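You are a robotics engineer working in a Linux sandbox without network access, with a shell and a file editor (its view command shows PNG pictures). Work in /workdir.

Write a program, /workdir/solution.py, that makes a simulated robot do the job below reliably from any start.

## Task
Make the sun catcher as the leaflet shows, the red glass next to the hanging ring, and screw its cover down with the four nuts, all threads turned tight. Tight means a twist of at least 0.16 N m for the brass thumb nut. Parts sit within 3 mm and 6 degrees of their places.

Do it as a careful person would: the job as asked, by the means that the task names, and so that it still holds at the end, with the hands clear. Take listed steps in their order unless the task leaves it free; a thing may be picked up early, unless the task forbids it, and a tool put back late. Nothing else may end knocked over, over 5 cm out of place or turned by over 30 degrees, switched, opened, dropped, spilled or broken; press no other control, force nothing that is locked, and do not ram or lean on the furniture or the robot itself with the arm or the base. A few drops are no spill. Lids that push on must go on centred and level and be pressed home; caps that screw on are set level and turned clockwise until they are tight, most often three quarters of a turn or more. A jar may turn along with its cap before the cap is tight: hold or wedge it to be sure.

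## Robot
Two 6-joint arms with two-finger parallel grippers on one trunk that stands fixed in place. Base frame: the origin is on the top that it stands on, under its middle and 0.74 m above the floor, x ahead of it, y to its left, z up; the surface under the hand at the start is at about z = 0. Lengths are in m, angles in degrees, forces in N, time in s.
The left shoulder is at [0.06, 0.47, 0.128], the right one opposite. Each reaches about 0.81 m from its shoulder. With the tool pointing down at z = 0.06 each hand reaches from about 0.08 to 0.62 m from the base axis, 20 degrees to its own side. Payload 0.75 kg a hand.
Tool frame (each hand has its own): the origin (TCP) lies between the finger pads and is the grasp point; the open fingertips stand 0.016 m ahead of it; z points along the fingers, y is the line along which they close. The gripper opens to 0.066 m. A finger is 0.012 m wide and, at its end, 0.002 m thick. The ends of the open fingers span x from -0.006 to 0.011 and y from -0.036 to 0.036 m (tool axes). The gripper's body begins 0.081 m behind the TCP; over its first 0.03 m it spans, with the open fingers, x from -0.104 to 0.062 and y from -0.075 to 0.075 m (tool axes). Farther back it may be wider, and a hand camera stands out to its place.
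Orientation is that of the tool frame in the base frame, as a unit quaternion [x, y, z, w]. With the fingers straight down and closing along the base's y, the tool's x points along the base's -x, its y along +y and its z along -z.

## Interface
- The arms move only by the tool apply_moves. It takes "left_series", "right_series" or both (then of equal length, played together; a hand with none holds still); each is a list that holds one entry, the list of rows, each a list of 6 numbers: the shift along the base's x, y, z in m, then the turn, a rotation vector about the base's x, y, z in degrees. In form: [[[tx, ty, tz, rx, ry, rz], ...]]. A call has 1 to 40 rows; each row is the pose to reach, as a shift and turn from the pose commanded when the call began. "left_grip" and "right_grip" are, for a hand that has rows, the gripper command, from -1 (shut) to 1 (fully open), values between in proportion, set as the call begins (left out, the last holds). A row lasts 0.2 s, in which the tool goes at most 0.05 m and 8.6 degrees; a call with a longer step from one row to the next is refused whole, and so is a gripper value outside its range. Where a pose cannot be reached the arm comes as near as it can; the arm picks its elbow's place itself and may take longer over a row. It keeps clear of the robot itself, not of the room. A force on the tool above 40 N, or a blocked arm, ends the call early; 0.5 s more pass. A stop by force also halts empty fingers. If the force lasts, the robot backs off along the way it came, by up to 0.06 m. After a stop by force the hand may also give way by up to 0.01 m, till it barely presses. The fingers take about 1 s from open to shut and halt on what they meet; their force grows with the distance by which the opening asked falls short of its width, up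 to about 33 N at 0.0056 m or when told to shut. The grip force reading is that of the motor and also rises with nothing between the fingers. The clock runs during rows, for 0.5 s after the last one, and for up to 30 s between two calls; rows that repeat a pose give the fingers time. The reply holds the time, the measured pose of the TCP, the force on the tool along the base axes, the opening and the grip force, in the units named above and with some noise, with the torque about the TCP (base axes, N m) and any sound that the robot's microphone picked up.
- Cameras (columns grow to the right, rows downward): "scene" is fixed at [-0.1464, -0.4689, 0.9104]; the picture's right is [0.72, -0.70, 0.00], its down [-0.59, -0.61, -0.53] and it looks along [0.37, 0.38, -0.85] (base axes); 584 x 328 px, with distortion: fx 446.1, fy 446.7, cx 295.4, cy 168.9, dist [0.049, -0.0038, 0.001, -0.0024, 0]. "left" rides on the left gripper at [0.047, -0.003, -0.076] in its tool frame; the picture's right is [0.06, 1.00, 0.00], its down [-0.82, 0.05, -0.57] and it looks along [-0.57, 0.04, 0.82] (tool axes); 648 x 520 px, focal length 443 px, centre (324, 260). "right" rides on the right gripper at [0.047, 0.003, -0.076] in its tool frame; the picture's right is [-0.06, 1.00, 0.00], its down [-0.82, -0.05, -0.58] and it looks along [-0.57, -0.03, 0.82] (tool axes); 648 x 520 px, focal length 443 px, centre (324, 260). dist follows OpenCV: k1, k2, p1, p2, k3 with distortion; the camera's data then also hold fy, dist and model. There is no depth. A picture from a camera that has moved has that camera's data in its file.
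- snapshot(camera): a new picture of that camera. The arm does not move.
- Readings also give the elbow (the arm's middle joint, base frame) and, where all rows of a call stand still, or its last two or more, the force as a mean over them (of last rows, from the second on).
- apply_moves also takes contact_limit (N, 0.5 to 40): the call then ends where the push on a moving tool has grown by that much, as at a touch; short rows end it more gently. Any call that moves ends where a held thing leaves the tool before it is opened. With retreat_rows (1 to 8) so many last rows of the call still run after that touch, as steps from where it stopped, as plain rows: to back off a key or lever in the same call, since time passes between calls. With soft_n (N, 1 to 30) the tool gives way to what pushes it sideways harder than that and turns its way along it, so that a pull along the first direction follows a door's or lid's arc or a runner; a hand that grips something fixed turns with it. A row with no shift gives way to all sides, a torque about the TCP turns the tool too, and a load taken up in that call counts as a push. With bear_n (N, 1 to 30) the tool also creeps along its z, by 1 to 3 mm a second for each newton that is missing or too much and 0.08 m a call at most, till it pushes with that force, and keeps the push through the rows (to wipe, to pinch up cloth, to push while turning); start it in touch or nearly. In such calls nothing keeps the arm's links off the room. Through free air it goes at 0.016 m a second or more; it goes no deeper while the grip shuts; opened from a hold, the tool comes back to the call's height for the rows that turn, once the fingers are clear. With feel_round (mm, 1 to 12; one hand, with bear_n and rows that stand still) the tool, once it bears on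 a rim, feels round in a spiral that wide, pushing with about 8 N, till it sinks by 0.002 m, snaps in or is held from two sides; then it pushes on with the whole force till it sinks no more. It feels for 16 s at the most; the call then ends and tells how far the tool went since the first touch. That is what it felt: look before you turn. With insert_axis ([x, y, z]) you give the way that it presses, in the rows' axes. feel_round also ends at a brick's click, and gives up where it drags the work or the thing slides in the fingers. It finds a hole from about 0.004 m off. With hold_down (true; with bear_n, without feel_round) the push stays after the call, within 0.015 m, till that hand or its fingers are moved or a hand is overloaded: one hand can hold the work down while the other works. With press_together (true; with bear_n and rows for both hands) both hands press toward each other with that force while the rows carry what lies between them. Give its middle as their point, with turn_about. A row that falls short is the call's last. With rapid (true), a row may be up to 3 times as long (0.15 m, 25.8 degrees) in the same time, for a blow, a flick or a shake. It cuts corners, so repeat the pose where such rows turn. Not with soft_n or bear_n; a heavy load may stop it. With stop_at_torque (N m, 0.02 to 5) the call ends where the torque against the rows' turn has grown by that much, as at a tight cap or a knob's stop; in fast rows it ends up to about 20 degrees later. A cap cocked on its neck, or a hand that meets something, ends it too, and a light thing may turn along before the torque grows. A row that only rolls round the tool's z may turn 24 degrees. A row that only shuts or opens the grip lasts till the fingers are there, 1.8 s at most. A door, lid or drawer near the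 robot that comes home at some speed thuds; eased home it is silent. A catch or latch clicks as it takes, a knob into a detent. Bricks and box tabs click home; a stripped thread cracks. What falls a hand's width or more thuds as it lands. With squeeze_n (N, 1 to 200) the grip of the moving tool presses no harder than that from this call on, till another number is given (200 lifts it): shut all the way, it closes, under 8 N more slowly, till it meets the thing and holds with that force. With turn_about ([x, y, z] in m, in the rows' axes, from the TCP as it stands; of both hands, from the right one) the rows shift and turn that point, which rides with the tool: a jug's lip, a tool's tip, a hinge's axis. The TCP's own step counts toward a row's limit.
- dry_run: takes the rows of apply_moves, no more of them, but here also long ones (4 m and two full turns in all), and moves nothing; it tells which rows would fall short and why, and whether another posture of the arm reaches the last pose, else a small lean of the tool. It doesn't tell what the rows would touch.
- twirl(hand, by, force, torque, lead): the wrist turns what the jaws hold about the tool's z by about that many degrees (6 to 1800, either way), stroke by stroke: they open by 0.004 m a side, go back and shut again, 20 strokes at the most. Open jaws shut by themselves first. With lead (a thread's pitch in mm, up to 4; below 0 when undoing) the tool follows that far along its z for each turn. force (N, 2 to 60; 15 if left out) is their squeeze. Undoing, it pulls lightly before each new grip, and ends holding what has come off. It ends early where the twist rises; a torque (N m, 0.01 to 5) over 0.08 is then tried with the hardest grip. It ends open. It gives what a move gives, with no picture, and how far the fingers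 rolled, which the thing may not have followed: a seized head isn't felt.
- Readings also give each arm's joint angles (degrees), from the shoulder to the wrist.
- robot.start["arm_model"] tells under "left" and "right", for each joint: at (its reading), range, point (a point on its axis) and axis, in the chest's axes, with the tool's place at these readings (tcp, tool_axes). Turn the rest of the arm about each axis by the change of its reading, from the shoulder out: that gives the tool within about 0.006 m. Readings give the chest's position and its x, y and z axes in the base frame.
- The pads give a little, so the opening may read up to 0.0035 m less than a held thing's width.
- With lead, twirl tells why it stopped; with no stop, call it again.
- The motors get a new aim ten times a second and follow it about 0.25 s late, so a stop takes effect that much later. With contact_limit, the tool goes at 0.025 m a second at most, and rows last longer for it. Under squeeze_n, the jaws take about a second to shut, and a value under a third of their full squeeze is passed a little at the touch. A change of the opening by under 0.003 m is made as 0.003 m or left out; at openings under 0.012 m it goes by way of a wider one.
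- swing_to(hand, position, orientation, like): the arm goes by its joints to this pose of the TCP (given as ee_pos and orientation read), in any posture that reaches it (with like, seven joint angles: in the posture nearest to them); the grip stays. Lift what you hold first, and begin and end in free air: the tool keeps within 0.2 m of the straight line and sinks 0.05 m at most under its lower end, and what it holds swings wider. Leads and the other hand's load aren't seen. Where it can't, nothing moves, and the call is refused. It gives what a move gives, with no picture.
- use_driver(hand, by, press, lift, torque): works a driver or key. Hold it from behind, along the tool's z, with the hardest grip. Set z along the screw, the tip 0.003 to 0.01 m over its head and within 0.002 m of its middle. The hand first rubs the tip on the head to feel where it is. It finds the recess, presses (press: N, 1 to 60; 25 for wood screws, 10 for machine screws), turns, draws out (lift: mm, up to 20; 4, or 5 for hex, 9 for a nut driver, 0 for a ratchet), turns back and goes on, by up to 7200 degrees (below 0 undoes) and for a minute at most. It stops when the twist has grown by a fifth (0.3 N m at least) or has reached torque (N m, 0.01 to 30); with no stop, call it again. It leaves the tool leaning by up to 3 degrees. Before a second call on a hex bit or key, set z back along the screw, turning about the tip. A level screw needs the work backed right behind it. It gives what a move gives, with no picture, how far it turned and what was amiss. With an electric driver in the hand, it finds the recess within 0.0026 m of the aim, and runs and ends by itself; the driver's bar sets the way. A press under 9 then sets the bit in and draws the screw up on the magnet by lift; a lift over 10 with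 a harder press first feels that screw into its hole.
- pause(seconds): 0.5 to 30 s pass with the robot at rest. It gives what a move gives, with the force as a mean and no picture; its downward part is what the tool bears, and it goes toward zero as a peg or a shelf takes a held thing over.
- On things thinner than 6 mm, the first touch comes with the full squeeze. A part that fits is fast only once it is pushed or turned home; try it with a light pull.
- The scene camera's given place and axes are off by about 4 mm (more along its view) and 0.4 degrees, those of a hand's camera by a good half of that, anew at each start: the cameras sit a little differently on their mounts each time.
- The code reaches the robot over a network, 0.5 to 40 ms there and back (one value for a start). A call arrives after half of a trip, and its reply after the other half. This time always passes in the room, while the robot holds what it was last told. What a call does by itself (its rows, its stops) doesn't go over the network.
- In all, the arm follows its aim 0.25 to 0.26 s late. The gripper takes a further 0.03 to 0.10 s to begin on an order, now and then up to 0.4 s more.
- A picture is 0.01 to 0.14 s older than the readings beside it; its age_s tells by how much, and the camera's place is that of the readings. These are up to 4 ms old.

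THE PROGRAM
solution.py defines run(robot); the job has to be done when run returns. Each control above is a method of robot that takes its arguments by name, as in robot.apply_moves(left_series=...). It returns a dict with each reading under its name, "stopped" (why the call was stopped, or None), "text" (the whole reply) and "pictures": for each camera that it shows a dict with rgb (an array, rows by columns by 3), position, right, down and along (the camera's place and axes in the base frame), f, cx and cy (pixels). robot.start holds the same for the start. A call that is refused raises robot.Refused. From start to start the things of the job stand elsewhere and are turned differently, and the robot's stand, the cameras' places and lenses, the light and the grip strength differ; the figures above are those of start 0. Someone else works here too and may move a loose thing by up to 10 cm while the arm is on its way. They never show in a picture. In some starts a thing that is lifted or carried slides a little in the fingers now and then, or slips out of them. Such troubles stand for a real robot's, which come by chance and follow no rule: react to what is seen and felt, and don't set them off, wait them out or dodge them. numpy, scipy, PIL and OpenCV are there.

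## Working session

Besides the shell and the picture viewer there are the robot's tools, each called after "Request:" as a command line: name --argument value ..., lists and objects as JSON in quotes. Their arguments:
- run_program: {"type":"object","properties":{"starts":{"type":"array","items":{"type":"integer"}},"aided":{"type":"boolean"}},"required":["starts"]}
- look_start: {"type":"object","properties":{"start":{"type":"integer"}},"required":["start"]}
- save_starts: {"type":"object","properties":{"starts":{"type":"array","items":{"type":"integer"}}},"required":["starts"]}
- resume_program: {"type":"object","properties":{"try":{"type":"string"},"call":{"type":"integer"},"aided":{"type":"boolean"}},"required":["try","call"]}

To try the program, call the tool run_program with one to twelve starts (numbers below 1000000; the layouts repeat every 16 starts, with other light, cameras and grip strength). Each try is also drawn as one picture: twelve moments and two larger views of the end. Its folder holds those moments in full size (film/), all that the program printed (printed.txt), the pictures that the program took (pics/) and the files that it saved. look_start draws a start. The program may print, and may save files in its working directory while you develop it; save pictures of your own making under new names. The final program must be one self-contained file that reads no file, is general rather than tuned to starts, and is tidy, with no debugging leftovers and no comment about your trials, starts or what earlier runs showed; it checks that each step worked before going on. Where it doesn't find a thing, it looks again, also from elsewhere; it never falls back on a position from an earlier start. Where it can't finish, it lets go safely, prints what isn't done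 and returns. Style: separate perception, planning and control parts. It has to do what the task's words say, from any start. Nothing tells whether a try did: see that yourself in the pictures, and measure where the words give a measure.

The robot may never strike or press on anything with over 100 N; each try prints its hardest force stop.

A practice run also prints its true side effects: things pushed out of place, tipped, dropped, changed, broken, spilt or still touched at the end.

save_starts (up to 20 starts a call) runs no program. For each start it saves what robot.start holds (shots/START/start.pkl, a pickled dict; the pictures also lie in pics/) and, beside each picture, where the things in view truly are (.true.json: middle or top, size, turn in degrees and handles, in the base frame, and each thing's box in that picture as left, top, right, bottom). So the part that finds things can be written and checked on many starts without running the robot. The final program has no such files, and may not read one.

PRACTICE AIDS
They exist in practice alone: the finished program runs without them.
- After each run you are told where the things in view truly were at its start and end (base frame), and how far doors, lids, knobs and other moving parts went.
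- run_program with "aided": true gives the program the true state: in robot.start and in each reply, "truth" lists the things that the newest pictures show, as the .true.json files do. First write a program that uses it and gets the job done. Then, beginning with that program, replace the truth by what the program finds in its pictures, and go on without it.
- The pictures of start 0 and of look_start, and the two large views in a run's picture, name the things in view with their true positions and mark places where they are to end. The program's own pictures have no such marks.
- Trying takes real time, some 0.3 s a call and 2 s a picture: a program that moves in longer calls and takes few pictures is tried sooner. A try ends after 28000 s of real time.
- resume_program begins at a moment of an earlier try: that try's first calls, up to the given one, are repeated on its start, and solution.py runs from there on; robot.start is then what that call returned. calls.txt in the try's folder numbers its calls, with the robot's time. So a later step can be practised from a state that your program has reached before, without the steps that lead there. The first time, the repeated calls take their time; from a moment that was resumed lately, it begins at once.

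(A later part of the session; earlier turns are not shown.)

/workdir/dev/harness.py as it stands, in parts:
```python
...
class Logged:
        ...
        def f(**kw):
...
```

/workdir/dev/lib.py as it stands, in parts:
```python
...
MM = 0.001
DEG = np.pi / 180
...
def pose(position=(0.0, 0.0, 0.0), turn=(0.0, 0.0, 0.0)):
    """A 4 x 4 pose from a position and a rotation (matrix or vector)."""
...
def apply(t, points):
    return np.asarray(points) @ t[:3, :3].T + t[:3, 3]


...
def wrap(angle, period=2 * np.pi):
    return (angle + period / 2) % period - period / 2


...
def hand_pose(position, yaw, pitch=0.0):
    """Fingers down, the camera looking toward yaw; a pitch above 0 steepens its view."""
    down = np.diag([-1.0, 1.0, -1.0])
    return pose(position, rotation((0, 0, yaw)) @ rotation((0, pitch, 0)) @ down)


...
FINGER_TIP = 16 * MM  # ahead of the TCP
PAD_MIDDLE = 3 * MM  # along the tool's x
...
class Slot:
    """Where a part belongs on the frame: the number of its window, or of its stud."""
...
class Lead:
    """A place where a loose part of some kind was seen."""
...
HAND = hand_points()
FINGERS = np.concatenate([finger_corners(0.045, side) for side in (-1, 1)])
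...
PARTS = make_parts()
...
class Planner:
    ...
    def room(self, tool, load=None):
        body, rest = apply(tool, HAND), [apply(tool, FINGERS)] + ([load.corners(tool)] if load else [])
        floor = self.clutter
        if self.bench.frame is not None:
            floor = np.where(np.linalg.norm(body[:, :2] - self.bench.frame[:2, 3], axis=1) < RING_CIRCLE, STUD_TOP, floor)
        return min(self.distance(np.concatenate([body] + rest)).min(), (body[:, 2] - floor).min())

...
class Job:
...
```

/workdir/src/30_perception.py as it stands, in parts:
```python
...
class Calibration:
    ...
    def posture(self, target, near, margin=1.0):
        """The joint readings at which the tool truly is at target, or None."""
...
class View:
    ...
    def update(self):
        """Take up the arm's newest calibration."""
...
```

Request:
run_program --starts '[0,1,2,5,8,12,13,14]' --aided true

```text
start 0: the program ran to its end; ended at 949 s after 785 calls; force stops 0; side effects: none; picture: runs/023_start0/film.png
truly, at the start (base frame, m): round pocket frame middle [0.208, 0.014, 0.02], turned 0.0 degrees; amber glass sun middle [0.285, -0.32, 0.017], turned -80.0 degrees; orange glass wedge middle [0.294, -0.152, 0.017], turned -37.0 degrees; red glass wedge middle [0.348, -0.32, 0.017], turned -79.0 degrees; red glass wedge middle [0.099, -0.236, 0.009], turned -82.0 degrees; orange glass wedge middle [0.416, -0.26, 0.016], turned -84.0 degrees; green glass wedge middle [0.106, -0.162, 0.009], turned 64.0 degrees; blue glass wedge middle [0.305, -0.243, 0.017], turned -180.0 degrees; blue glass wedge middle [0.152, -0.369, 0.012], turned 136.0 degrees; green glass wedge middle [0.42, -0.32, 0.015], turned -68.0 degrees; fretted cover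 middle [0.313, 0.26, 0.023], turned -90.0 degrees; brass thumb nut middle [0.154, 0.375, 0.008], turned -124.0 degrees; brass thumb nut middle [0.079, 0.28, 0.007], turned 77.0 degrees; brass thumb nut middle [0.029, 0.188, 0.007], turned -143.0 degrees; brass thumb nut middle [0.177, 0.179, 0.015], turned -90.0 degrees; sun catcher leaflet middle [0.567, 0.021, 0.133], turned -89.0 degrees
truly, at the end (base frame, m): round pocket frame middle [0.206, 0.01, 0.02], turned 0.0 degrees; amber glass sun middle [0.206, -0.001, 0.012], turned 67.0 degrees; orange glass wedge middle [0.158, 0.02, 0.012], turned 157.0 degrees; red glass wedge middle [0.348, -0.32, 0.017], turned -79.0 degrees; red glass wedge middle [0.099, -0.236, 0.009], turned -82.0 degrees; orange glass wedge middle [0.416, -0.26, 0.016], turned -84.0 degrees; green glass wedge middle [0.106, -0.162, 0.009], turned 64.0 degrees; blue glass wedge middle [0.225, -0.048, 0.012], turned -67.0 degrees; blue glass wedge middle [0.186, -0.049, 0.012], turned -113.0 degrees; green glass wedge middle [0.42, -0.32, 0.015], turned -68.0 degrees; fretted cover middle [0.313, 0.26, 0.023], turned -90.0 degrees; brass thumb nut middle [0.154, 0.375, 0.008], turned -124.0 degrees; brass thumb nut middle [0.306, 0.088, 0.007], turned -162.0 degrees; brass thumb nut middle [0.029, 0.188, 0.007], turned -143.0 degrees; brass thumb nut middle [0.177, 0.179, 0.015], turned -90.0 degrees; fretwork board middle [0.285, 0.26, 0.01], turned -90.0 degrees
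cwd /workdir/runs/023_start0
near_wedge ok
  nut held brass thumb nut [148.  62.  57.] yaw 124.0 tilt 2 [143 63 58 y-107 t1]
near_nut ok
  seen (flipped) [340 20 7 y90 t178] brass thumb nut [345.  20.   7.] yaw 140.0 tilt 0
invert: the left hand finds no way there
  seen (flipped) [339 20 8 y-71 t178] brass thumb nut [345.  20.   7.] yaw 140.0 tilt 0
invert: the left hand finds no way there
  seen (flipped) [340 20 7 y135 t178] brass thumb nut [345.  20.   7.] yaw 140.0 tilt 0
invert: the left hand finds no way there
  seen (flipped) [339 20 7 y104 t178] brass thumb nut [345.  20.   7.] yaw 140.0 tilt 0
invert: the left hand finds no way there
  seen (flipped) [339 20 8 y-42 t179] brass thumb nut [345.  20.   7.] yaw 140.0 tilt 0
invert: the left hand finds no way there
  seen (flipped) [339 20 8 y-60 t179] brass thumb nut [345.  20.   7.] yaw 140.0 tilt 0
invert: the left hand finds no way there
  seen (flipped) [339 20 7 y116 t178] brass thumb nut [345.  20.   7.] yaw 140.0 tilt 0
invert: the left hand finds no way there
invert GAVE UP
  nut held brass thumb nut [147.  58.  55.] yaw -176.0 tilt 2 [141 59 55 y164 t1]
inverted_nut ok
topple: the left hand finds no way there
topple: the left hand finds no way there
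topple: the left hand finds no way there
topple: the left hand finds no way there
topple: the left hand finds no way there
topple: the left hand finds no way there
topple: the left hand finds no way there
topple GAVE UP
put_toppled ok
topple: the left hand finds no way there
topple: the left hand finds no way there
topple: the left hand finds no way there
topple: the left hand finds no way there
topple: the left hand finds no way there
topple: the left hand finds no way there
topple: the left hand finds no way there
topple GAVE UP
put_toppled ok
moved_frame ok
Not done: the red glass in pocket 1 is not in place; the red glass in pocket 8 is not in place; the orange glass in pocket 7 is not in place; the green glass in pocket 3 is not in place; the green glass in pocket 6 is not in place; the cover is not in place; the nut on stud 1 is not in place; the nut on stud 3 is not in place; the nut on stud 2 is not in place; the nut on stud 4 is not in place

start 1: the program ran to its end; ended at 970 s after 801 calls; force stops 0; side effects: none; picture: runs/023_start1/film.png
truly, at the start (base frame, m): round pocket frame middle [0.355, 0.02, 0.02], turned 95.0 degrees; amber glass sun middle [0.337, -0.334, 0.017], turned -83.0 degrees; orange glass wedge middle [0.346, -0.163, 0.017], turned -34.0 degrees; red glass wedge middle [0.416, -0.359, 0.017], turned 152.0 degrees; red glass wedge middle [0.233, -0.233, 0.017], turned -114.0 degrees; orange glass wedge middle [0.45, -0.279, 0.017], turned 40.0 degrees; green glass wedge middle [0.148, -0.138, 0.009], turned 110.0 degrees; blue glass wedge middle [0.303, -0.255, 0.017], turned 75.0 degrees; blue glass wedge middle [0.11, -0.353, 0.009], turned 15.0 degrees; green glass wedge middle [0.428, -0.199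, 0.017], turned -17.0 degrees; fretted cover middle [0.375, 0.262, 0.023], turned -86.0 degrees; brass thumb nut middle [0.08, 0.295, 0.007], turned 163.0 degrees; brass thumb nut middle [0.182, 0.273, 0.007], turned -105.0 degrees; brass thumb nut middle [0.241, 0.226, 0.015], turned -86.0 degrees; brass thumb nut middle [0.245, 0.172, 0.015], turned -86.0 degrees; slab glass board middle [0.341, -0.264, 0.004], turned -93.0 degrees
truly, at the end (base frame, m): round pocket frame middle [0.354, 0.02, 0.02], turned 98.0 degrees; amber glass sun middle [0.365, 0.022, 0.012], turned -150.0 degrees; orange glass wedge middle [0.351, -0.029, 0.012], turned -105.0 degrees; red glass wedge middle [0.416, -0.359, 0.017], turned 152.0 degrees; red glass wedge middle [0.233, -0.233, 0.017], turned -114.0 degrees; orange glass wedge middle [0.45, -0.279, 0.017], turned 40.0 degrees; green glass wedge middle [0.148, -0.138, 0.009], turned 110.0 degrees; blue glass wedge middle [0.408, 0.047, 0.012], turned 30.0 degrees; blue glass wedge middle [0.414, 0.007, 0.012], turned -15.0 degrees; green glass wedge middle [0.428, -0.199, 0.017], turned -17.0 degrees; fretted cover middle [0.375, 0.262, 0.023], turned -86.0 degrees; brass thumb nut middle [0.228, -0.022, 0.007], turned 172.0 degrees; brass thumb nut middle [0.182, 0.273, 0.007], turned -105.0 degrees; brass thumb nut middle [0.241, 0.226, 0.015], turned -86.0 degrees; brass thumb nut middle [0.245, 0.172, 0.015], turned -86.0 degrees; slab glass board middle [0.341, -0.264, 0.004], turned -93.0 degrees
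cwd /workdir/runs/023_start1
near_wedge ok
  nut held brass thumb nut [311. -43.  56.] yaw -112.0 tilt 2 [314 -42 55 y168 t4]
near_nut ok
  seen (flipped) [241 60 7 y7 t179] brass thumb nut [238.  58.   7.] yaw -104.0 tilt 0
invert: the right hand finds no way there
  seen (flipped) [241 60 7 y100 t179] brass thumb nut [238.  58.   7.] yaw -104.0 tilt 0
invert: the right hand finds no way there
  seen (flipped) [241 60 7 y-45 t178] brass thumb nut [238.  58.   7.] yaw -104.0 tilt 0
invert: the right hand finds no way there
  seen (flipped) [241 61 7 y86 t180] brass thumb nut [238.  58.   7.] yaw -104.0 tilt 0
invert: the right hand finds no way there
  seen (flipped) [241 60 7 y59 t179] brass thumb nut [238.  58.   7.] yaw -104.0 tilt 0
invert: the right hand finds no way there
  seen (flipped) [240 60 8 y-56 t179] brass thumb nut [238.  58.   7.] yaw -104.0 tilt 0
invert: the right hand finds no way there
  seen (flipped) [241 60 7 y101 t179] brass thumb nut [238.  58.   7.] yaw -104.0 tilt 0
invert: the right hand finds no way there
invert GAVE UP
  nut held brass thumb nut [313. -44.  56.] yaw 166.0 tilt 2 [315 -43 57 y80 t1]
inverted_nut ok
topple: the right hand finds no way there
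topple: the right hand finds no way there
topple: the right hand finds no way there
topple: the right hand finds no way there
topple: the right hand finds no way there
topple: the right hand finds no way there
topple: the right hand finds no way there
topple GAVE UP
put_toppled ok
topple: the left hand finds no way there
topple: the left hand finds no way there
topple: the left hand finds no way there
topple: the left hand finds no way there
topple: the left hand finds no way there
topple: the left hand finds no way there
topple: the left hand finds no way there
topple GAVE UP
put_toppled ok
moved_frame ok
Not done: the red glass in pocket 1 is not in place; the red glass in pocket 8 is not in place; the orange glass in pocket 7 is not in place; the green glass in pocket 3 is not in place; the green glass in pocket 6 is not in place; the cover is not in place; the nut on stud 1 is not in place; the nut on stud 3 is not in place; the nut on stud 2 is not in place; the nut on stud 4 is not in place

start 2: the program ran to its end; ended at 924 s after 785 calls; force stops 0; side effects: none; picture: runs/023_start2/film.png
truly, at the start (base frame, m): round pocket frame middle [0.299, 0.024, 0.02], turned -101.0 degrees; amber glass sun middle [0.302, -0.354, 0.016], turned 31.0 degrees; orange glass wedge middle [0.332, -0.164, 0.017], turned 169.0 degrees; red glass wedge middle [0.423, -0.295, 0.017], turned -152.0 degrees; red glass wedge middle [0.018, -0.186, 0.009], turned 116.0 degrees; orange glass wedge middle [0.39, -0.211, 0.017], turned -155.0 degrees; green glass wedge middle [0.201, -0.135, 0.014], turned 3.0 degrees; blue glass wedge middle [0.345, -0.271, 0.017], turned 89.0 degrees; blue glass wedge middle [0.101, -0.339, 0.009], turned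 -61.0 degrees; green glass wedge middle [0.428, -0.137, 0.014], turned 57.0 degrees; fretted cover middle [0.366, 0.268, 0.023], turned -91.0 degrees; brass thumb nut middle [0.131, 0.309, 0.007], turned -18.0 degrees; brass thumb nut middle [0.23, 0.244, 0.015], turned -91.0 degrees; brass thumb nut middle [0.088, 0.225, 0.007], turned 130.0 degrees; slab glass board middle [0.325, -0.247, 0.004], turned -95.0 degrees; fretwork board middle [0.338, 0.269, 0.01], turned -91.0 degrees
truly, at the end (base frame, m): round pocket frame middle [0.298, 0.023, 0.02], turned -100.0 degrees; amber glass sun middle [0.287, 0.025, 0.012], turned -123.0 degrees; orange glass wedge middle [0.315, 0.069, 0.012], turned 57.0 degrees; red glass wedge middle [0.423, -0.295, 0.017], turned -152.0 degrees; red glass wedge middle [0.018, -0.186, 0.009], turned 116.0 degrees; orange glass wedge middle [0.39, -0.211, 0.017], turned -155.0 degrees; green glass wedge middle [0.201, -0.135, 0.014], turned 3.0 degrees; blue glass wedge middle [0.237, 0.014, 0.012], turned -168.0 degrees; blue glass wedge middle [0.244, 0.054, 0.012], turned 147.0 degrees; green glass wedge middle [0.428, -0.137, 0.014], turned 57.0 degrees; fretted cover middle [0.366, 0.268, 0.023], turned -91.0 degrees; brass thumb nut middle [0.392, 0.13, 0.007], turned 119.0 degrees; brass thumb nut middle [0.088, 0.225, 0.007], turned 130.0 degrees; fretwork board middle [0.338, 0.269, 0.01], turned -91.0 degrees; slab glass board middle [0.325, -0.247, 0.004], turned -95.0 degrees; orange t-shirt middle [0.445, 0.494, 0.006], its own corners (two of the hem, then the upper outer ends) [[0.673, 0.416, 0.002], [0.671, 0.421, 0.016], [0.344, 0.498, 0.009], [0.333, 0.516, 0.008]], the middle of its top edge [0.241, 0.578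, 0.009], 47% lying open
cwd /workdir/runs/023_start2
near_wedge ok
  nut held brass thumb nut [356.  75.  57.] yaw 60.0 tilt 2 [354 74 57 y-27 t0]
near_nut ok
  seen (flipped) [181 109 9 y-43 t179] brass thumb nut [184. 108.   7.] yaw 59.0 tilt 0
invert: the left hand finds no way there
  seen (flipped) [182 109 9 y-137 t179] brass thumb nut [184. 108.   7.] yaw 59.0 tilt 0
invert: the left hand finds no way there
  seen (flipped) [182 109 9 y-109 t179] brass thumb nut [184. 108.   7.] yaw 59.0 tilt 0
invert: the left hand finds no way there
  seen (flipped) [181 109 9 y-43 t179] brass thumb nut [184. 108.   7.] yaw 59.0 tilt 0
invert: the left hand finds no way there
  seen (flipped) [181 109 9 y-45 t179] brass thumb nut [184. 108.   7.] yaw 59.0 tilt 0
invert: the left hand finds no way there
  seen (flipped) [182 109 9 y-97 t179] brass thumb nut [184. 108.   7.] yaw 59.0 tilt 0
invert: the left hand finds no way there
  seen (flipped) [181 108 9 y170 t179] brass thumb nut [184. 108.   7.] yaw 59.0 tilt 0
invert: the left hand finds no way there
invert GAVE UP
  nut held brass thumb nut [355.  73.  57.] yaw 122.0 tilt 2 [352 73 57 y-26 t3]
inverted_nut ok
topple: the left hand finds no way there
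topple: the left hand finds no way there
topple: the left hand finds no way there
topple: the left hand finds no way there
topple: the left hand finds no way there
topple: the left hand finds no way there
topple: the left hand finds no way there
topple GAVE UP
put_toppled ok
topple: the left hand finds no way there
topple: the left hand finds no way there
topple: the left hand finds no way there
topple: the left hand finds no way there
topple: the left hand finds no way there
topple: the left hand finds no way there
topple: the left hand finds no way there
topple GAVE UP
put_toppled ok
moved_frame ok
Not done: the red glass in pocket 1 is not in place; the red glass in pocket 8 is not in place; the orange glass in pocket 7 is not in place; the green glass in pocket 3 is not in place; the green glass in pocket 6 is not in place; the cover is not in place; the nut on stud 1 is not in place; the nut on stud 3 is not in place; the nut on stud 2 is not in place; the nut on stud 4 is not in place

start 5: the program ran to its end; ended at 910 s after 759 calls; force stops 0; side effects: none; picture: runs/023_start5/film.png
truly, at the start (base frame, m): round pocket frame middle [0.279, 0.011, 0.02], turned -95.0 degrees; amber glass sun middle [0.33, -0.359, 0.016], turned -102.0 degrees; orange glass wedge middle [0.3, -0.138, 0.015], turned -77.0 degrees; red glass wedge middle [0.417, -0.272, 0.017], turned 10.0 degrees; red glass wedge middle [0.165, -0.169, 0.009], turned -36.0 degrees; orange glass wedge middle [0.478, -0.288, 0.012], turned 89.0 degrees; green glass wedge middle [0.149, -0.242, 0.009], turned -174.0 degrees; blue glass wedge middle [0.338, -0.258, 0.017], turned 112.0 degrees; blue glass wedge middle [0.102, -0.331, 0.009], turned 177.0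 degrees; green glass wedge middle [0.479, -0.171, 0.012], turned -105.0 degrees; fretted cover middle [0.377, 0.263, 0.023], turned -94.0 degrees; brass thumb nut middle [0.06, 0.26, 0.007], turned -23.0 degrees; brass thumb nut middle [0.161, 0.22, 0.007], turned -142.0 degrees; brass thumb nut middle [0.157, 0.151, 0.007], turned 118.0 degrees; slab glass board middle [0.335, -0.25, 0.004], turned -90.0 degrees; fretwork board middle [0.349, 0.265, 0.01], turned -94.0 degrees
truly, at the end (base frame, m): round pocket frame middle [0.279, 0.011, 0.02], turned -95.0 degrees; amber glass sun middle [0.268, 0.013, 0.012], turned -27.0 degrees; orange glass wedge middle [0.292, 0.059, 0.012], turned 63.0 degrees; red glass wedge middle [0.417, -0.272, 0.017], turned 10.0 degrees; red glass wedge middle [0.165, -0.169, 0.009], turned -36.0 degrees; orange glass wedge middle [0.478, -0.288, 0.012], turned 89.0 degrees; green glass wedge middle [0.149, -0.242, 0.009], turned -174.0 degrees; blue glass wedge middle [0.219, -0.004, 0.012], turned -162.0 degrees; blue glass wedge middle [0.223, 0.036, 0.012], turned 153.0 degrees; green glass wedge middle [0.479, -0.171, 0.012], turned -105.0 degrees; fretted cover middle [0.377, 0.263, 0.023], turned -94.0 degrees; brass thumb nut middle [0.368, 0.12, 0.007], turned 21.0 degrees; brass thumb nut middle [0.161, 0.22, 0.007], turned -142.0 degrees; brass thumb nut middle [0.157, 0.151, 0.007], turned 118.0 degrees; fretwork board middle [0.349, 0.265, 0.01], turned -94.0 degrees; slab glass board middle [0.335, -0.25, 0.004], turned -90.0 degrees
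cwd /workdir/runs/023_start5
near_wedge ok
near nut: the part is no longer where it was
  nut held brass thumb nut [332.  65.  56.] yaw 89.0 tilt 2 [333 66 56 y-18 t3]
near_nut ok
  seen (flipped) [151 80 8 y-100 t179] brass thumb nut [149.  80.   7.] yaw 49.0 tilt 0
invert: the left hand finds no way there
  seen (flipped) [150 80 9 y-40 t179] brass thumb nut [149.  80.   7.] yaw 49.0 tilt 0
invert: the left hand finds no way there
  seen (flipped) [151 80 8 y-104 t178] brass thumb nut [149.  80.   7.] yaw 49.0 tilt 0
invert: the left hand finds no way there
  seen (flipped) [150 80 8 y-40 t178] brass thumb nut [149.  80.   7.] yaw 49.0 tilt 0
invert: the left hand finds no way there
  seen (flipped) [151 80 8 y-104 t179] brass thumb nut [149.  80.   7.] yaw 49.0 tilt 0
invert: the left hand finds no way there
  seen (flipped) [151 80 8 y-113 t178] brass thumb nut [149.  80.   7.] yaw 49.0 tilt 0
invert: the left hand finds no way there
  seen (flipped) [151 80 8 y-112 t179] brass thumb nut [149.  80.   7.] yaw 49.0 tilt 0
invert: the left hand finds no way there
invert GAVE UP
  nut held brass thumb nut [331.  65.  57.] yaw 32.0 tilt 2 [333 65 57 y-51 t1]
inverted_nut ok
topple: the left hand finds no way there
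topple: the left hand finds no way there
topple: the left hand finds no way there
topple: the left hand finds no way there
topple: the left hand finds no way there
topple: the left hand finds no way there
topple: the left hand finds no way there
topple GAVE UP
put_toppled ok
topple: the left hand finds no way there
topple: the left hand finds no way there
topple: the left hand finds no way there
topple: the left arm was stopped: stopped in row 5 (left hand): the held thing left the tool; the commanded pose is now the measured one
topple: the left hand finds no way there
topple: the left hand finds no way there
topple: the left hand finds no way there
topple GAVE UP
put_toppled ok
moved_frame ok
Not done: the red glass in pocket 1 is not in place; the red glass in pocket 8 is not in place; the orange glass in pocket 7 is not in place; the green glass in pocket 3 is not in place; the green glass in pocket 6 is not in place; the cover is not in place; the nut on stud 1 is not in place; the nut on stud 3 is not in place; the nut on stud 2 is not in place; the nut on stud 4 is not in place

start 8: the program ran to its end; ended at 922 s after 776 calls; force stops 0; side effects: none; picture: runs/023_start8/film.png
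truly, at the start (base frame, m): round pocket frame middle [0.348, 0.008, 0.02], turned -86.0 degrees; amber glass sun middle [0.319, -0.357, 0.017], turned -15.0 degrees; orange glass wedge middle [0.323, -0.178, 0.017], turned 46.0 degrees; red glass wedge middle [0.475, -0.352, 0.014], turned 179.0 degrees; red glass wedge middle [0.124, -0.134, 0.009], turned -100.0 degrees; orange glass wedge middle [0.425, -0.277, 0.017], turned -2.0 degrees; green glass wedge middle [0.135, -0.239, 0.009], turned 36.0 degrees; blue glass wedge middle [0.341, -0.277, 0.017], turned 168.0 degrees; blue glass wedge middle [0.161, -0.352, 0.009], turned -131.0 degrees; green glass wedge middle [0.41, -0.174, 0.017], turned -80.0 degrees; fretted cover middle [0.387, 0.251, 0.023], turned -89.0 degrees; brass thumb nut middle [0.175, 0.386, 0.007], turned -60.0 degrees; brass thumb nut middle [0.093, 0.309, 0.007], turned -12.0 degrees; brass thumb nut middle [0.177, 0.218, 0.007], turned -105.0 degrees; brass thumb nut middle [0.253, 0.167, 0.015], turned -89.0 degrees; fretwork board middle [0.359, 0.25, 0.01], turned -89.0 degrees
truly, at the end (base frame, m): round pocket frame middle [0.348, 0.009, 0.02], turned -86.0 degrees; amber glass sun middle [0.338, 0.008, 0.012], turned -63.0 degrees; orange glass wedge middle [0.354, 0.057, 0.012], turned 71.0 degrees; red glass wedge middle [0.475, -0.352, 0.014], turned 179.0 degrees; red glass wedge middle [0.124, -0.134, 0.009], turned -100.0 degrees; orange glass wedge middle [0.425, -0.277, 0.017], turned -2.0 degrees; green glass wedge middle [0.135, -0.239, 0.009], turned 36.0 degrees; blue glass wedge middle [0.291, -0.015, 0.012], turned -153.0 degrees; blue glass wedge middle [0.289, 0.024, 0.012], turned 162.0 degrees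; green glass wedge middle [0.41, -0.174, 0.017], turned -80.0 degrees; fretted cover middle [0.387, 0.251, 0.023], turned -89.0 degrees; brass thumb nut middle [0.175, 0.386, 0.007], turned -60.0 degrees; brass thumb nut middle [0.201, 0.011, 0.007], turned -51.0 degrees; brass thumb nut middle [0.177, 0.218, 0.007], turned -105.0 degrees; brass thumb nut middle [0.253, 0.167, 0.015], turned -89.0 degrees; slab glass board middle [0.341, -0.277, 0.004], turned -90.0 degrees
cwd /workdir/runs/023_start8
near wedge: the part is no longer where it was
near_wedge ok
  nut held brass thumb nut [392.  71.  55.] yaw 83.0 tilt 2 [390 69 55 y-87 t1]
near_nut ok
  seen (flipped) [211 50 7 y-88 t178] brass thumb nut [212.  50.   7.] yaw 79.0 tilt 0
invert: the left hand finds no way there
  seen (flipped) [210 50 7 y133 t177] brass thumb nut [212.  50.   7.] yaw 79.0 tilt 0
invert: the left hand finds no way there
  seen (flipped) [210 50 6 y111 t177] brass thumb nut [212.  50.   7.] yaw 79.0 tilt 0
invert: the left hand finds no way there
  seen (flipped) [210 50 7 y140 t177] brass thumb nut [212.  50.   7.] yaw 79.0 tilt 0
invert: the left hand finds no way there
  seen (flipped) [211 50 6 y121 t177] brass thumb nut [212.  50.   7.] yaw 79.0 tilt 0
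invert: the left hand finds no way there
  seen (flipped) [211 50 6 y145 t177] brass thumb nut [212.  50.   7.] yaw 79.0 tilt 0
invert: the left hand finds no way there
  seen (flipped) [210 50 7 y125 t176] brass thumb nut [212.  50.   7.] yaw 79.0 tilt 0
invert: the left arm was stopped: stopped in row 20 (left hand): the held thing left the tool; the commanded pose is now the measured one
invert GAVE UP
  nut held brass thumb nut [391.  70.  56.] yaw -46.0 tilt 2 [389 69 56 y-115 t1]
inverted_nut ok
topple: the left hand finds no way there
topple: the left hand finds no way there
topple: the left hand finds no way there
topple: the left hand finds no way there
topple: the left hand finds no way there
topple: the left hand finds no way there
topple: the left hand finds no way there
topple GAVE UP
put_toppled ok
topple: the left hand finds no way there
topple: the left hand finds no way there
topple: the left hand finds no way there
topple: the left hand finds no way there
topple: the left hand finds no way there
topple: the left hand finds no way there
topple: the left hand finds no way there
topple GAVE UP
put_toppled ok
moved_frame ok
Not done: the red glass in pocket 1 is not in place; the red glass in pocket 8 is not in place; the orange glass in pocket 7 is not in place; the green glass in pocket 3 is not in place; the green glass in pocket 6 is not in place; the cover is not in place; the nut on stud 1 is not in place; the nut on stud 3 is not in place; the nut on stud 2 is not in place; the nut on stud 4 is not in place

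start 12: the program ran to its end; ended at 931 s after 772 calls; force stops 0; side effects: none; picture: runs/023_start12/film.png
truly, at the start (base frame, m): round pocket frame middle [0.324, 0.028, 0.02], turned -98.0 degrees; amber glass sun middle [0.335, -0.349, 0.017], turned -11.0 degrees; orange glass wedge middle [0.342, -0.173, 0.017], turned 28.0 degrees; red glass wedge middle [0.453, -0.243, 0.017], turned -89.0 degrees; red glass wedge middle [0.104, -0.167, 0.009], turned 129.0 degrees; orange glass wedge middle [0.48, -0.316, 0.009], turned 176.0 degrees; green glass wedge middle [0.241, -0.131, 0.014], turned 113.0 degrees; blue glass wedge middle [0.335, -0.25, 0.017], turned 168.0 degrees; blue glass wedge middle [0.079, -0.342, 0.009], turned 107.0 degrees; green glass wedge middle [0.45, -0.161, 0.017], turned -19.0 degrees; fretted cover middle [0.38, 0.265, 0.023], turned -94.0 degrees; brass thumb nut middle [0.243, 0.367, 0.015], turned 156.0 degrees; brass thumb nut middle [0.076, 0.283, 0.007], turned 142.0 degrees; brass thumb nut middle [0.113, 0.166, 0.007], turned 66.0 degrees; brass thumb nut middle [0.239, 0.193, 0.015], turned -94.0 degrees; slab glass board middle [0.335, -0.25, 0.004], turned -90.0 degrees
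truly, at the end (base frame, m): round pocket frame middle [0.325, 0.034, 0.02], turned -95.0 degrees; amber glass sun middle [0.315, 0.035, 0.012], turned -28.0 degrees; orange glass wedge middle [0.339, 0.08, 0.012], turned 62.0 degrees; red glass wedge middle [0.453, -0.243, 0.017], turned -89.0 degrees; red glass wedge middle [0.104, -0.167, 0.009], turned 129.0 degrees; orange glass wedge middle [0.48, -0.316, 0.009], turned 176.0 degrees; green glass wedge middle [0.241, -0.131, 0.014], turned 113.0 degrees; blue glass wedge middle [0.266, 0.02, 0.012], turned -162.0 degrees; blue glass wedge middle [0.269, 0.06, 0.012], turned 152.0 degrees; green glass wedge middle [0.45, -0.161, 0.017], turned -19.0 degrees; fretted cover middle [0.38, 0.266, 0.023], turned -94.0 degrees; brass thumb nut middle [0.243, 0.367, 0.015], turned 156.0 degrees; brass thumb nut middle [0.196, -0.039, 0.007], turned -49.0 degrees; brass thumb nut middle [0.113, 0.166, 0.007], turned 66.0 degrees; brass thumb nut middle [0.239, 0.193, 0.015], turned -94.0 degrees; slab glass board middle [0.335, -0.25, 0.004], turned -90.0 degrees
cwd /workdir/runs/023_start12
near_wedge ok
  nut held brass thumb nut [380.  80.  55.] yaw -103.0 tilt 2 [385 76 56 y-85 t3]
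near_nut ok
  seen (flipped) [200 90 8 y-95 t179] brass thumb nut [196.  91.   7.] yaw -109.0 tilt 0
invert: the left hand finds no way there
  seen (flipped) [200 90 8 y-100 t179] brass thumb nut [196.  91.   7.] yaw -109.0 tilt 0
invert: the left hand finds no way there
  seen (flipped) [200 90 8 y-52 t178] brass thumb nut [196.  91.   7.] yaw -109.0 tilt 0
invert: the left hand finds no way there
  seen (flipped) [200 90 8 y-32 t179] brass thumb nut [196.  91.   7.] yaw -109.0 tilt 0
invert: the left hand finds no way there
  seen (flipped) [200 90 8 y-116 t179] brass thumb nut [196.  91.   7.] yaw -109.0 tilt 0
invert: the left hand finds no way there
  seen (flipped) [200 90 8 y-36 t179] brass thumb nut [196.  91.   7.] yaw -109.0 tilt 0
invert: the left hand finds no way there
  seen (flipped) [200 90 8 y-38 t178] brass thumb nut [196.  91.   7.] yaw -109.0 tilt 0
invert: the left hand finds no way there
invert GAVE UP
  nut held brass thumb nut [380.  78.  56.] yaw -44.0 tilt 2 [385 74 57 y-53 t3]
inverted_nut ok
topple: the left hand finds no way there
topple: the left hand finds no way there
topple: the left hand finds no way there
topple: the left hand finds no way there
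topple: the left hand finds no way there
topple: the left hand finds no way there
topple: the left hand finds no way there
topple GAVE UP
put_toppled ok
topple: the left hand finds no way there
topple: the left hand finds no way there
topple: the left hand finds no way there
topple: the left hand finds no way there
topple: the left hand finds no way there
topple: the left hand finds no way there
topple: the left hand finds no way there
topple GAVE UP
put_toppled ok
moved_frame ok
Not done: the red glass in pocket 1 is not in place; the red glass in pocket 8 is not in place; the orange glass in pocket 7 is not in place; the green glass in pocket 3 is not in place; the green glass in pocket 6 is not in place; the cover is not in place; the nut on stud 1 is not in place; the nut on stud 3 is not in place; the nut on stud 2 is not in place; the nut on stud 4 is not in place

start 13: the program ran to its end; ended at 939 s after 782 calls; force stops 0; side effects: none; picture: runs/023_start13/film.png
truly, at the start (base frame, m): round pocket frame middle [0.29, 0.006, 0.02], turned 178.0 degrees; amber glass sun middle [0.322, -0.364, 0.015], turned -45.0 degrees; orange glass wedge middle [0.311, -0.152, 0.017], turned -131.0 degrees; red glass wedge middle [0.412, -0.369, 0.014], turned -123.0 degrees; red glass wedge middle [0.187, -0.274, 0.012], turned 31.0 degrees; orange glass wedge middle [0.445, -0.242, 0.017], turned -71.0 degrees; green glass wedge middle [0.109, -0.175, 0.009], turned 124.0 degrees; blue glass wedge middle [0.329, -0.222, 0.017], turned -44.0 degrees; blue glass wedge middle [0.08, -0.323, 0.009], turned 122.0 degrees; green glass wedge middle [0.434, -0.187, 0.017], turned -87.0 degrees; fretted cover middle [0.368, 0.251, 0.023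], turned -88.0 degrees; brass thumb nut middle [0.221, 0.344, 0.015], turned 32.0 degrees; brass thumb nut middle [0.214, 0.262, 0.015], turned -38.0 degrees; brass thumb nut middle [0.233, 0.22, 0.015], turned -88.0 degrees; brass thumb nut middle [0.105, 0.159, 0.007], turned -89.0 degrees; slab glass board middle [0.335, -0.25, 0.004], turned -90.0 degrees
truly, at the end (base frame, m): round pocket frame middle [0.29, 0.006, 0.02], turned 178.0 degrees; amber glass sun middle [0.29, 0.017, 0.012], turned -69.0 degrees; orange glass wedge middle [0.336, -0.005, 0.012], turned -24.0 degrees; red glass wedge middle [0.412, -0.369, 0.014], turned -123.0 degrees; red glass wedge middle [0.187, -0.274, 0.012], turned 31.0 degrees; orange glass wedge middle [0.445, -0.242, 0.017], turned -72.0 degrees; green glass wedge middle [0.109, -0.175, 0.009], turned 124.0 degrees; blue glass wedge middle [0.272, 0.065, 0.012], turned 111.0 degrees; blue glass wedge middle [0.312, 0.064, 0.012], turned 66.0 degrees; green glass wedge middle [0.434, -0.187, 0.017], turned -87.0 degrees; fretted cover middle [0.368, 0.251, 0.023], turned -88.0 degrees; brass thumb nut middle [0.221, 0.344, 0.015], turned 32.0 degrees; brass thumb nut middle [0.153, 0.046, 0.007], turned -72.0 degrees; brass thumb nut middle [0.233, 0.22, 0.015], turned -88.0 degrees; brass thumb nut middle [0.105, 0.159, 0.007], turned -89.0 degrees; slab glass board middle [0.335, -0.25, 0.004], turned -90.0 degrees
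cwd /workdir/runs/023_start13
near_wedge ok
  nut held brass thumb nut [346. -43.  54.] yaw -106.0 tilt 2 [354 -41 55 y-34 t1]
near_nut ok
  seen (flipped) [200 110 8 y-100 t178] brass thumb nut [193. 108.   7.] yaw 16.0 tilt 0
invert: the left hand finds no way there
  seen (flipped) [200 110 9 y-51 t178] brass thumb nut [193. 108.   7.] yaw 16.0 tilt 0
invert: the left hand finds no way there
  seen (flipped) [200 110 8 y-90 t178] brass thumb nut [193. 108.   7.] yaw 16.0 tilt 0
invert: the left hand finds no way there
  seen (flipped) [201 110 8 y-92 t178] brass thumb nut [193. 108.   7.] yaw 16.0 tilt 0
invert: the left hand finds no way there
  seen (flipped) [200 110 8 y-99 t178] brass thumb nut [193. 108.   7.] yaw 16.0 tilt 0
invert: the left hand finds no way there
  seen (flipped) [200 110 8 y-98 t179] brass thumb nut [193. 108.   7.] yaw 16.0 tilt 0
invert: the left hand finds no way there
  seen (flipped) [200 110 8 y-61 t179] brass thumb nut [193. 108.   7.] yaw 16.0 tilt 0
invert: the left hand finds no way there
invert GAVE UP
  nut held brass thumb nut [346. -47.  55.] yaw -104.0 tilt 3 [354 -43 56 y-152 t5]
inverted_nut ok
topple: the right hand finds no way there
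topple: the right arm was stopped: stopped in row 9 (right hand): the held thing left the tool; the commanded pose is now the measured one
topple: the right hand finds no way there
topple: the right hand finds no way there
topple: the right hand finds no way there
topple: the right hand finds no way there
topple: the right hand finds no way there
topple GAVE UP
put_toppled ok
topple: the left hand finds no way there
topple: the left hand finds no way there
topple: the left hand finds no way there
topple: the left hand finds no way there
topple: the left hand finds no way there
topple: the left hand finds no way there
topple: the left arm was stopped: stopped in row 9 (left hand): the held thing left the tool; the commanded pose is now the measured one
topple GAVE UP
put_toppled ok
moved_frame ok
Not done: the red glass in pocket 1 is not in place; the red glass in pocket 8 is not in place; the orange glass in pocket 7 is not in place; the green glass in pocket 3 is not in place; the green glass in pocket 6 is not in place; the cover is not in place; the nut on stud 1 is not in place; the nut on stud 3 is not in place; the nut on stud 2 is not in place; the nut on stud 4 is not in place

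start 14: the program ran to its end; ended at 1014 s after 813 calls; force stops 0; side effects: none; picture: runs/023_start14/film.png
truly, at the start (base frame, m): round pocket frame middle [0.262, 0.011, 0.02], turned -94.0 degrees; amber glass sun middle [0.292, -0.347, 0.017], turned -87.0 degrees; orange glass wedge middle [0.281, -0.161, 0.017], turned -11.0 degrees; red glass wedge middle [0.419, -0.325, 0.015], turned 59.0 degrees; red glass wedge middle [0.114, -0.167, 0.009], turned 143.0 degrees; orange glass wedge middle [0.369, -0.25, 0.017], turned -2.0 degrees; green glass wedge middle [0.2, -0.137, 0.015], turned 157.0 degrees; blue glass wedge middle [0.298, -0.286, 0.017], turned -53.0 degrees; blue glass wedge middle [0.201, -0.32, 0.017], turned 5.0 degrees; green glass wedge middle [0.392, -0.141, 0.016], turned 33.0 degrees; fretted cover middle [0.33, 0.248, 0.023], turned -85.0 degrees; brass thumb nut middle [0.067, 0.333, 0.007], turned 47.0 degrees; brass thumb nut middle [0.192, 0.263, 0.015], turned -85.0 degrees; brass thumb nut middle [0.202, 0.156, 0.015], turned -85.0 degrees; slab glass board middle [0.285, -0.25, 0.004], turned -90.0 degrees; fretwork board middle [0.302, 0.246, 0.01], turned -85.0 degrees
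truly, at the end (base frame, m): round pocket frame middle [0.261, 0.011, 0.02], turned -94.0 degrees; amber glass sun middle [0.25, 0.013, 0.012], turned 109.0 degrees; orange glass wedge middle [0.273, 0.059, 0.012], turned 64.0 degrees; red glass wedge middle [0.419, -0.325, 0.015], turned 59.0 degrees; red glass wedge middle [0.114, -0.167, 0.009], turned 143.0 degrees; orange glass wedge middle [0.369, -0.25, 0.017], turned -2.0 degrees; green glass wedge middle [0.2, -0.137, 0.015], turned 157.0 degrees; blue glass wedge middle [0.204, 0.036, 0.012], turned 154.0 degrees; blue glass wedge middle [0.202, -0.004, 0.012], turned -161.0 degrees; green glass wedge middle [0.392, -0.141, 0.016], turned 33.0 degrees; fretted cover middle [0.33, 0.248, 0.023], turned -85.0 degrees; brass thumb nut middle [0.357, 0.109, 0.007], turned -38.0 degrees; brass thumb nut middle [0.192, 0.263, 0.015], turned -85.0 degrees; brass thumb nut middle [0.202, 0.156, 0.015], turned -85.0 degrees; fretwork board middle [0.302, 0.246, 0.01], turned -85.0 degrees; slab glass board middle [0.285, -0.25, 0.004], turned -90.0 degrees
cwd /workdir/runs/023_start14
near_wedge ok
  nut held brass thumb nut [312.  68.  54.] yaw -86.0 tilt 2 [313 68 56 y-34 t0]
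near_nut ok
  seen (flipped) [148 111 7 y-97 t179] brass thumb nut [146. 109.   7.] yaw -113.0 tilt 0
invert: the left hand finds no way there
  seen (flipped) [147 111 8 y-16 t179] brass thumb nut [146. 109.   7.] yaw -113.0 tilt 0
invert: the left hand finds no way there
  seen (flipped) [148 111 7 y-89 t179] brass thumb nut [146. 109.   7.] yaw -113.0 tilt 0
invert: the left hand finds no way there
  seen (flipped) [147 111 7 y-39 t178] brass thumb nut [146. 109.   7.] yaw -113.0 tilt 0
invert: the left hand finds no way there
  seen (flipped) [148 111 7 y-111 t179] brass thumb nut [146. 109.   7.] yaw -113.0 tilt 0
invert: the left hand finds no way there
  seen (flipped) [147 111 8 y-22 t179] brass thumb nut [146. 109.   7.] yaw -113.0 tilt 0
invert: the left hand finds no way there
  seen (flipped) [147 111 8 y-11 t179] brass thumb nut [146. 109.   7.] yaw -113.0 tilt 0
invert: the left hand finds no way there
invert GAVE UP
  nut held brass thumb nut [313.  66.  54.] yaw -41.0 tilt 2 [315 67 56 y-34 t1]
inverted_nut ok
topple: the left hand finds no way there
topple: the left hand finds no way there
topple: the left hand finds no way there
topple: the left hand finds no way there
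topple: the left hand finds no way there
topple: the left hand finds no way there
topple: the left hand finds no way there
topple GAVE UP
put_toppled ok
topple: the left hand finds no way there
topple: the left hand finds no way there
topple: the left hand finds no way there
topple: the left hand finds no way there
topple: the left hand finds no way there
topple: the left hand finds no way there
topple: the left hand finds no way there
topple GAVE UP
put_toppled ok
moved_frame ok
Not done: the red glass in pocket 1 is not in place; the red glass in pocket 8 is not in place; the orange glass in pocket 7 is not in place; the green glass in pocket 3 is not in place; the green glass in pocket 6 is not in place; the cover is not in place; the nut on stud 1 is not in place; the nut on stud 3 is not in place; the nut on stud 2 is not in place; the nut on stud 4 is not in place
```

```bash
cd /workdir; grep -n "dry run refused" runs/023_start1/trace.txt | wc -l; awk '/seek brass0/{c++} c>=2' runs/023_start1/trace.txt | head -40
```

```text
1
 159  189.7  seek brass0
 159  189.7    examine R brass (240 60 7)
 167  202.2      refit #191 #194 -> <0.0 -0.1 0.3|1.5 0.7 -24.1> s0.90 v1.00 
 167  202.2      find_solid #191 #194 -> fit([241 60 7 y-28 t1] s0.90 v1.00 n153) 
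 167  202.2      attitude_of_nut  -> [241 60 7 y7 t1] 
 167  202.2    = [241 60 7 y7 t179] 
 167  202.2  = R [241 60 7 y7 t179] 
 167  202.2  take R brass0 [241 60 7 y7 t179]
 169  203.9    grip R 0.033 -> 33.5 
 169  203.9    !! grasp the right hand finds no way there
 169  203.9  !! take the right hand finds no way there
 169  203.9  recover 
 169  203.9  seek brass0
 169  203.9    examine R brass (241 60 7)
 174  210.5      refit #198 #202 -> <-0.1 0.1 0.1|2.5 1.4 -2.6> s0.89 v1.00 
 174  210.5      find_solid #198 #202 -> fit([241 60 7 y-5 t1] s0.89 v1.00 n152) 
 174  210.5      attitude_of_nut  -> [241 60 7 y100 t1] 
 174  210.5    = [241 60 7 y100 t179] 
 174  210.5  = R [241 60 7 y100 t179] 
 174  210.5  take R brass0 [241 60 7 y100 t179]
 176  212.2    grip R 0.033 -> 33.5 
 176  212.2    !! grasp the right hand finds no way there
 176  212.2  !! take the right hand finds no way there
 176  212.2  recover 
 176  212.2  seek brass0
 176  212.2    examine R brass (241 60 7)
 181  218.8      find_solid #206 #209 -> fit([241 60 7 y14 t2] s0.88 v1.00 n151) 
 181  218.8      attitude_of_nut  -> [241 60 7 y-45 t2] 
 181  218.8    = [241 60 7 y-45 t178] 
 181  218.8  = R [241 60 7 y-45 t178] 
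 181  218.8  take R brass0 [241 60 7 y-45 t178]
 183  220.5    grip R 0.033 -> 33.5 
 183  220.5    !! grasp the right hand finds no way there
 183  220.5  !! take the right hand finds no way there
 183  220.5  recover 
 183  220.5  seek brass0
 183  220.5    examine R brass (241 60 7)
 188  227.1      refit #214 #217 -> <0.0 -0.0 0.1|0.1 0.5 26.7> s0.88 v1.00 
 188  227.1      find_solid #214 #217 -> fit([241 61 7 y16 t0] s0.88 v1.00 n150) 
 188  227.1      attitude_of_nut  -> [241 61 7 y86 t0] 
```

```bash
cd /workdir && grep -h "dry run refused" runs/023_start*/trace.txt | sed 's/^ *[0-9]* *[0-9.]* *//; s/[0-9]\+/N/g' | sort | uniq -c | sort -rn | head; python - <<'E'
import pickle,numpy as np
s,L=pickle.load(open('/workdir/runs/023_start1/log.pkl','rb'))
print(s['arm_model']['left']['range'],s['arm_model']['right']['range'])
E
```

```text
      4 dry run refused right hand would fall short: row N, N, N (row N: the arm would meet the robot's body; short by N.N m and N.N
      1 dry run refused right hand would fall short: row N, N, N, N, N, N, N, N, N, N, N (row N: the arm would meet the ro
[[-175.0, 175.0], [-104.0, 70.0], [0.0, 0.0], [2.0, 178.0], [-175.0, 175.0], [-105.0, 126.0], [-175.0, 175.0]] [[-175.0, 175.0], [-104.0, 70.0], [0.0, 0.0], [2.0, 178.0], [-175.0, 175.0], [-105.0, 126.0], [-175.0, 175.0]]
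```

```bash
cd /workdir && cat > dev/fake.py <<'E'
import sys;sys.path.insert(0,'/workdir/dev')
from data import *
import glob
class Fake:
    class Refused(Exception): pass
    def __init__(s,start): s.start=start
    def dry_run(s,**k): return {'text':''}
def job_at(run,n=None):
    st,log=pickle.load(open(f'/workdir/runs/{run}/log.pkl','rb'))
    ns=sorted(int(f.split('_')[-1][:-4]) for f in glob.glob(f'/workdir/runs/{run}/state_*.pkl'))
    n=max(x for x in ns if n is None or x<=n);S=pickle.load(open(f'/workdir/runs/{run}/state_{n}.pkl','rb'))
    job=Job(Fake(st));job.ready=True
    for a,d,sh in zip(job.arms,S['arms'],S['shade']):
        a.model.values=d.pop('values');a.model.fitted=True;vars(a.slack).update(d.pop('slack_'));vars(a).update(d);job.bench.table_shade[a.model]=sh
    vars(job.bench).update(S['bench']);job.bench.leads=[Lead(**l) for l in S['leads']];job.bench.done=[Slot(*x) for x in S['done']]
    return job
E
cat > dev/t1.py <<'E'
from fake import *
job=job_at('023_start1',160);pl=job.planner;arm=job.arms[0]
lying=pose((.241,.06,.007),(0,np.pi,0))
for grip in PARTS['brass'].grips:
    tool=lying@grip.tool
    if tool[2,2]>0: continue
    if abs(wrap(np.arctan2(tool[1,1],tool[0,1]),np.pi))>0.1: continue
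    print(round(grip.cost*10),'tool z',tool[:3,2],'x',tool[:3,0],'p',tool[:3,3]*1e3,'room %.0f'%(pl.room(tool)*1e3),'lowest body %.0f'%(apply(tool,HAND)[:,2].min()*1e3),'fing %.1f'%(apply(tool,FINGERS)[:,2].min()*1e3),arm.model.posture(tool,arm.q) is not None)
for p in range(-75,76,5):
    t=hand_pose((0,0,0.007),0,p*DEG)@pose((-PAD_MIDDLE,0,2*MM-FINGER_TIP));print(p,'body %.0f'%(apply(t,HAND)[:,2].min()*1e3),'fing %.1f'%(apply(t,FINGERS)[:,2].min()*1e3))
E
cd dev && python t1.py
```

```text
146 tool z [ 0.    0.56 -0.83] x [-0.    0.83  0.56] p [241.    49.68  16.93] room -4 lowest body 26 fing 2.5 True
138 tool z [ 0.   -0.67 -0.74] x [ 0.    0.74 -0.67] p [241.    67.14  19.41] room -1 lowest body 29 fing 1.5 False
146 tool z [ 0.   -0.56 -0.83] x [ 0.   -0.83  0.56] p [241.    70.32  16.93] room -4 lowest body 26 fing 2.5 False
138 tool z [-0.    0.67 -0.74] x [ 0.   -0.74 -0.67] p [241.    52.86  19.41] room -1 lowest body 29 fing 1.5 True
-75 body -38 fing 0.7
-70 body -28 fing 0.7
-65 body -18 fing 0.7
-60 body -8 fing 0.8
-55 body 3 fing 0.9
-50 body 13 fing 1.1
-45 body 23 fing 1.3
-40 body 33 fing 1.6
-35 body 44 fing 1.9
-30 body 53 fing 2.3
-25 body 63 fing 2.7
-20 body 72 fing 3.1
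-15 body 80 fing 3.5
-10 body 88 fing 4.0
-5 body 95 fing 4.5
0 body 102 fing 5.0
5 body 92 fing 4.6
10 body 82 fing 4.2
15 body 71 fing 3.8
20 body 60 fing 3.4
25 body 48 fing 3.1
30 body 36 fing 2.8
35 body 23 fing 2.5
40 body 11 fing 2.3
45 body -1 fing 2.1
50 body -14 fing 1.9
55 body -26 fing 1.8
60 body -38 fing 1.7
65 body -50 fing 1.6
70 body -61 fing 1.5
75 body -72 fing -3.7
```

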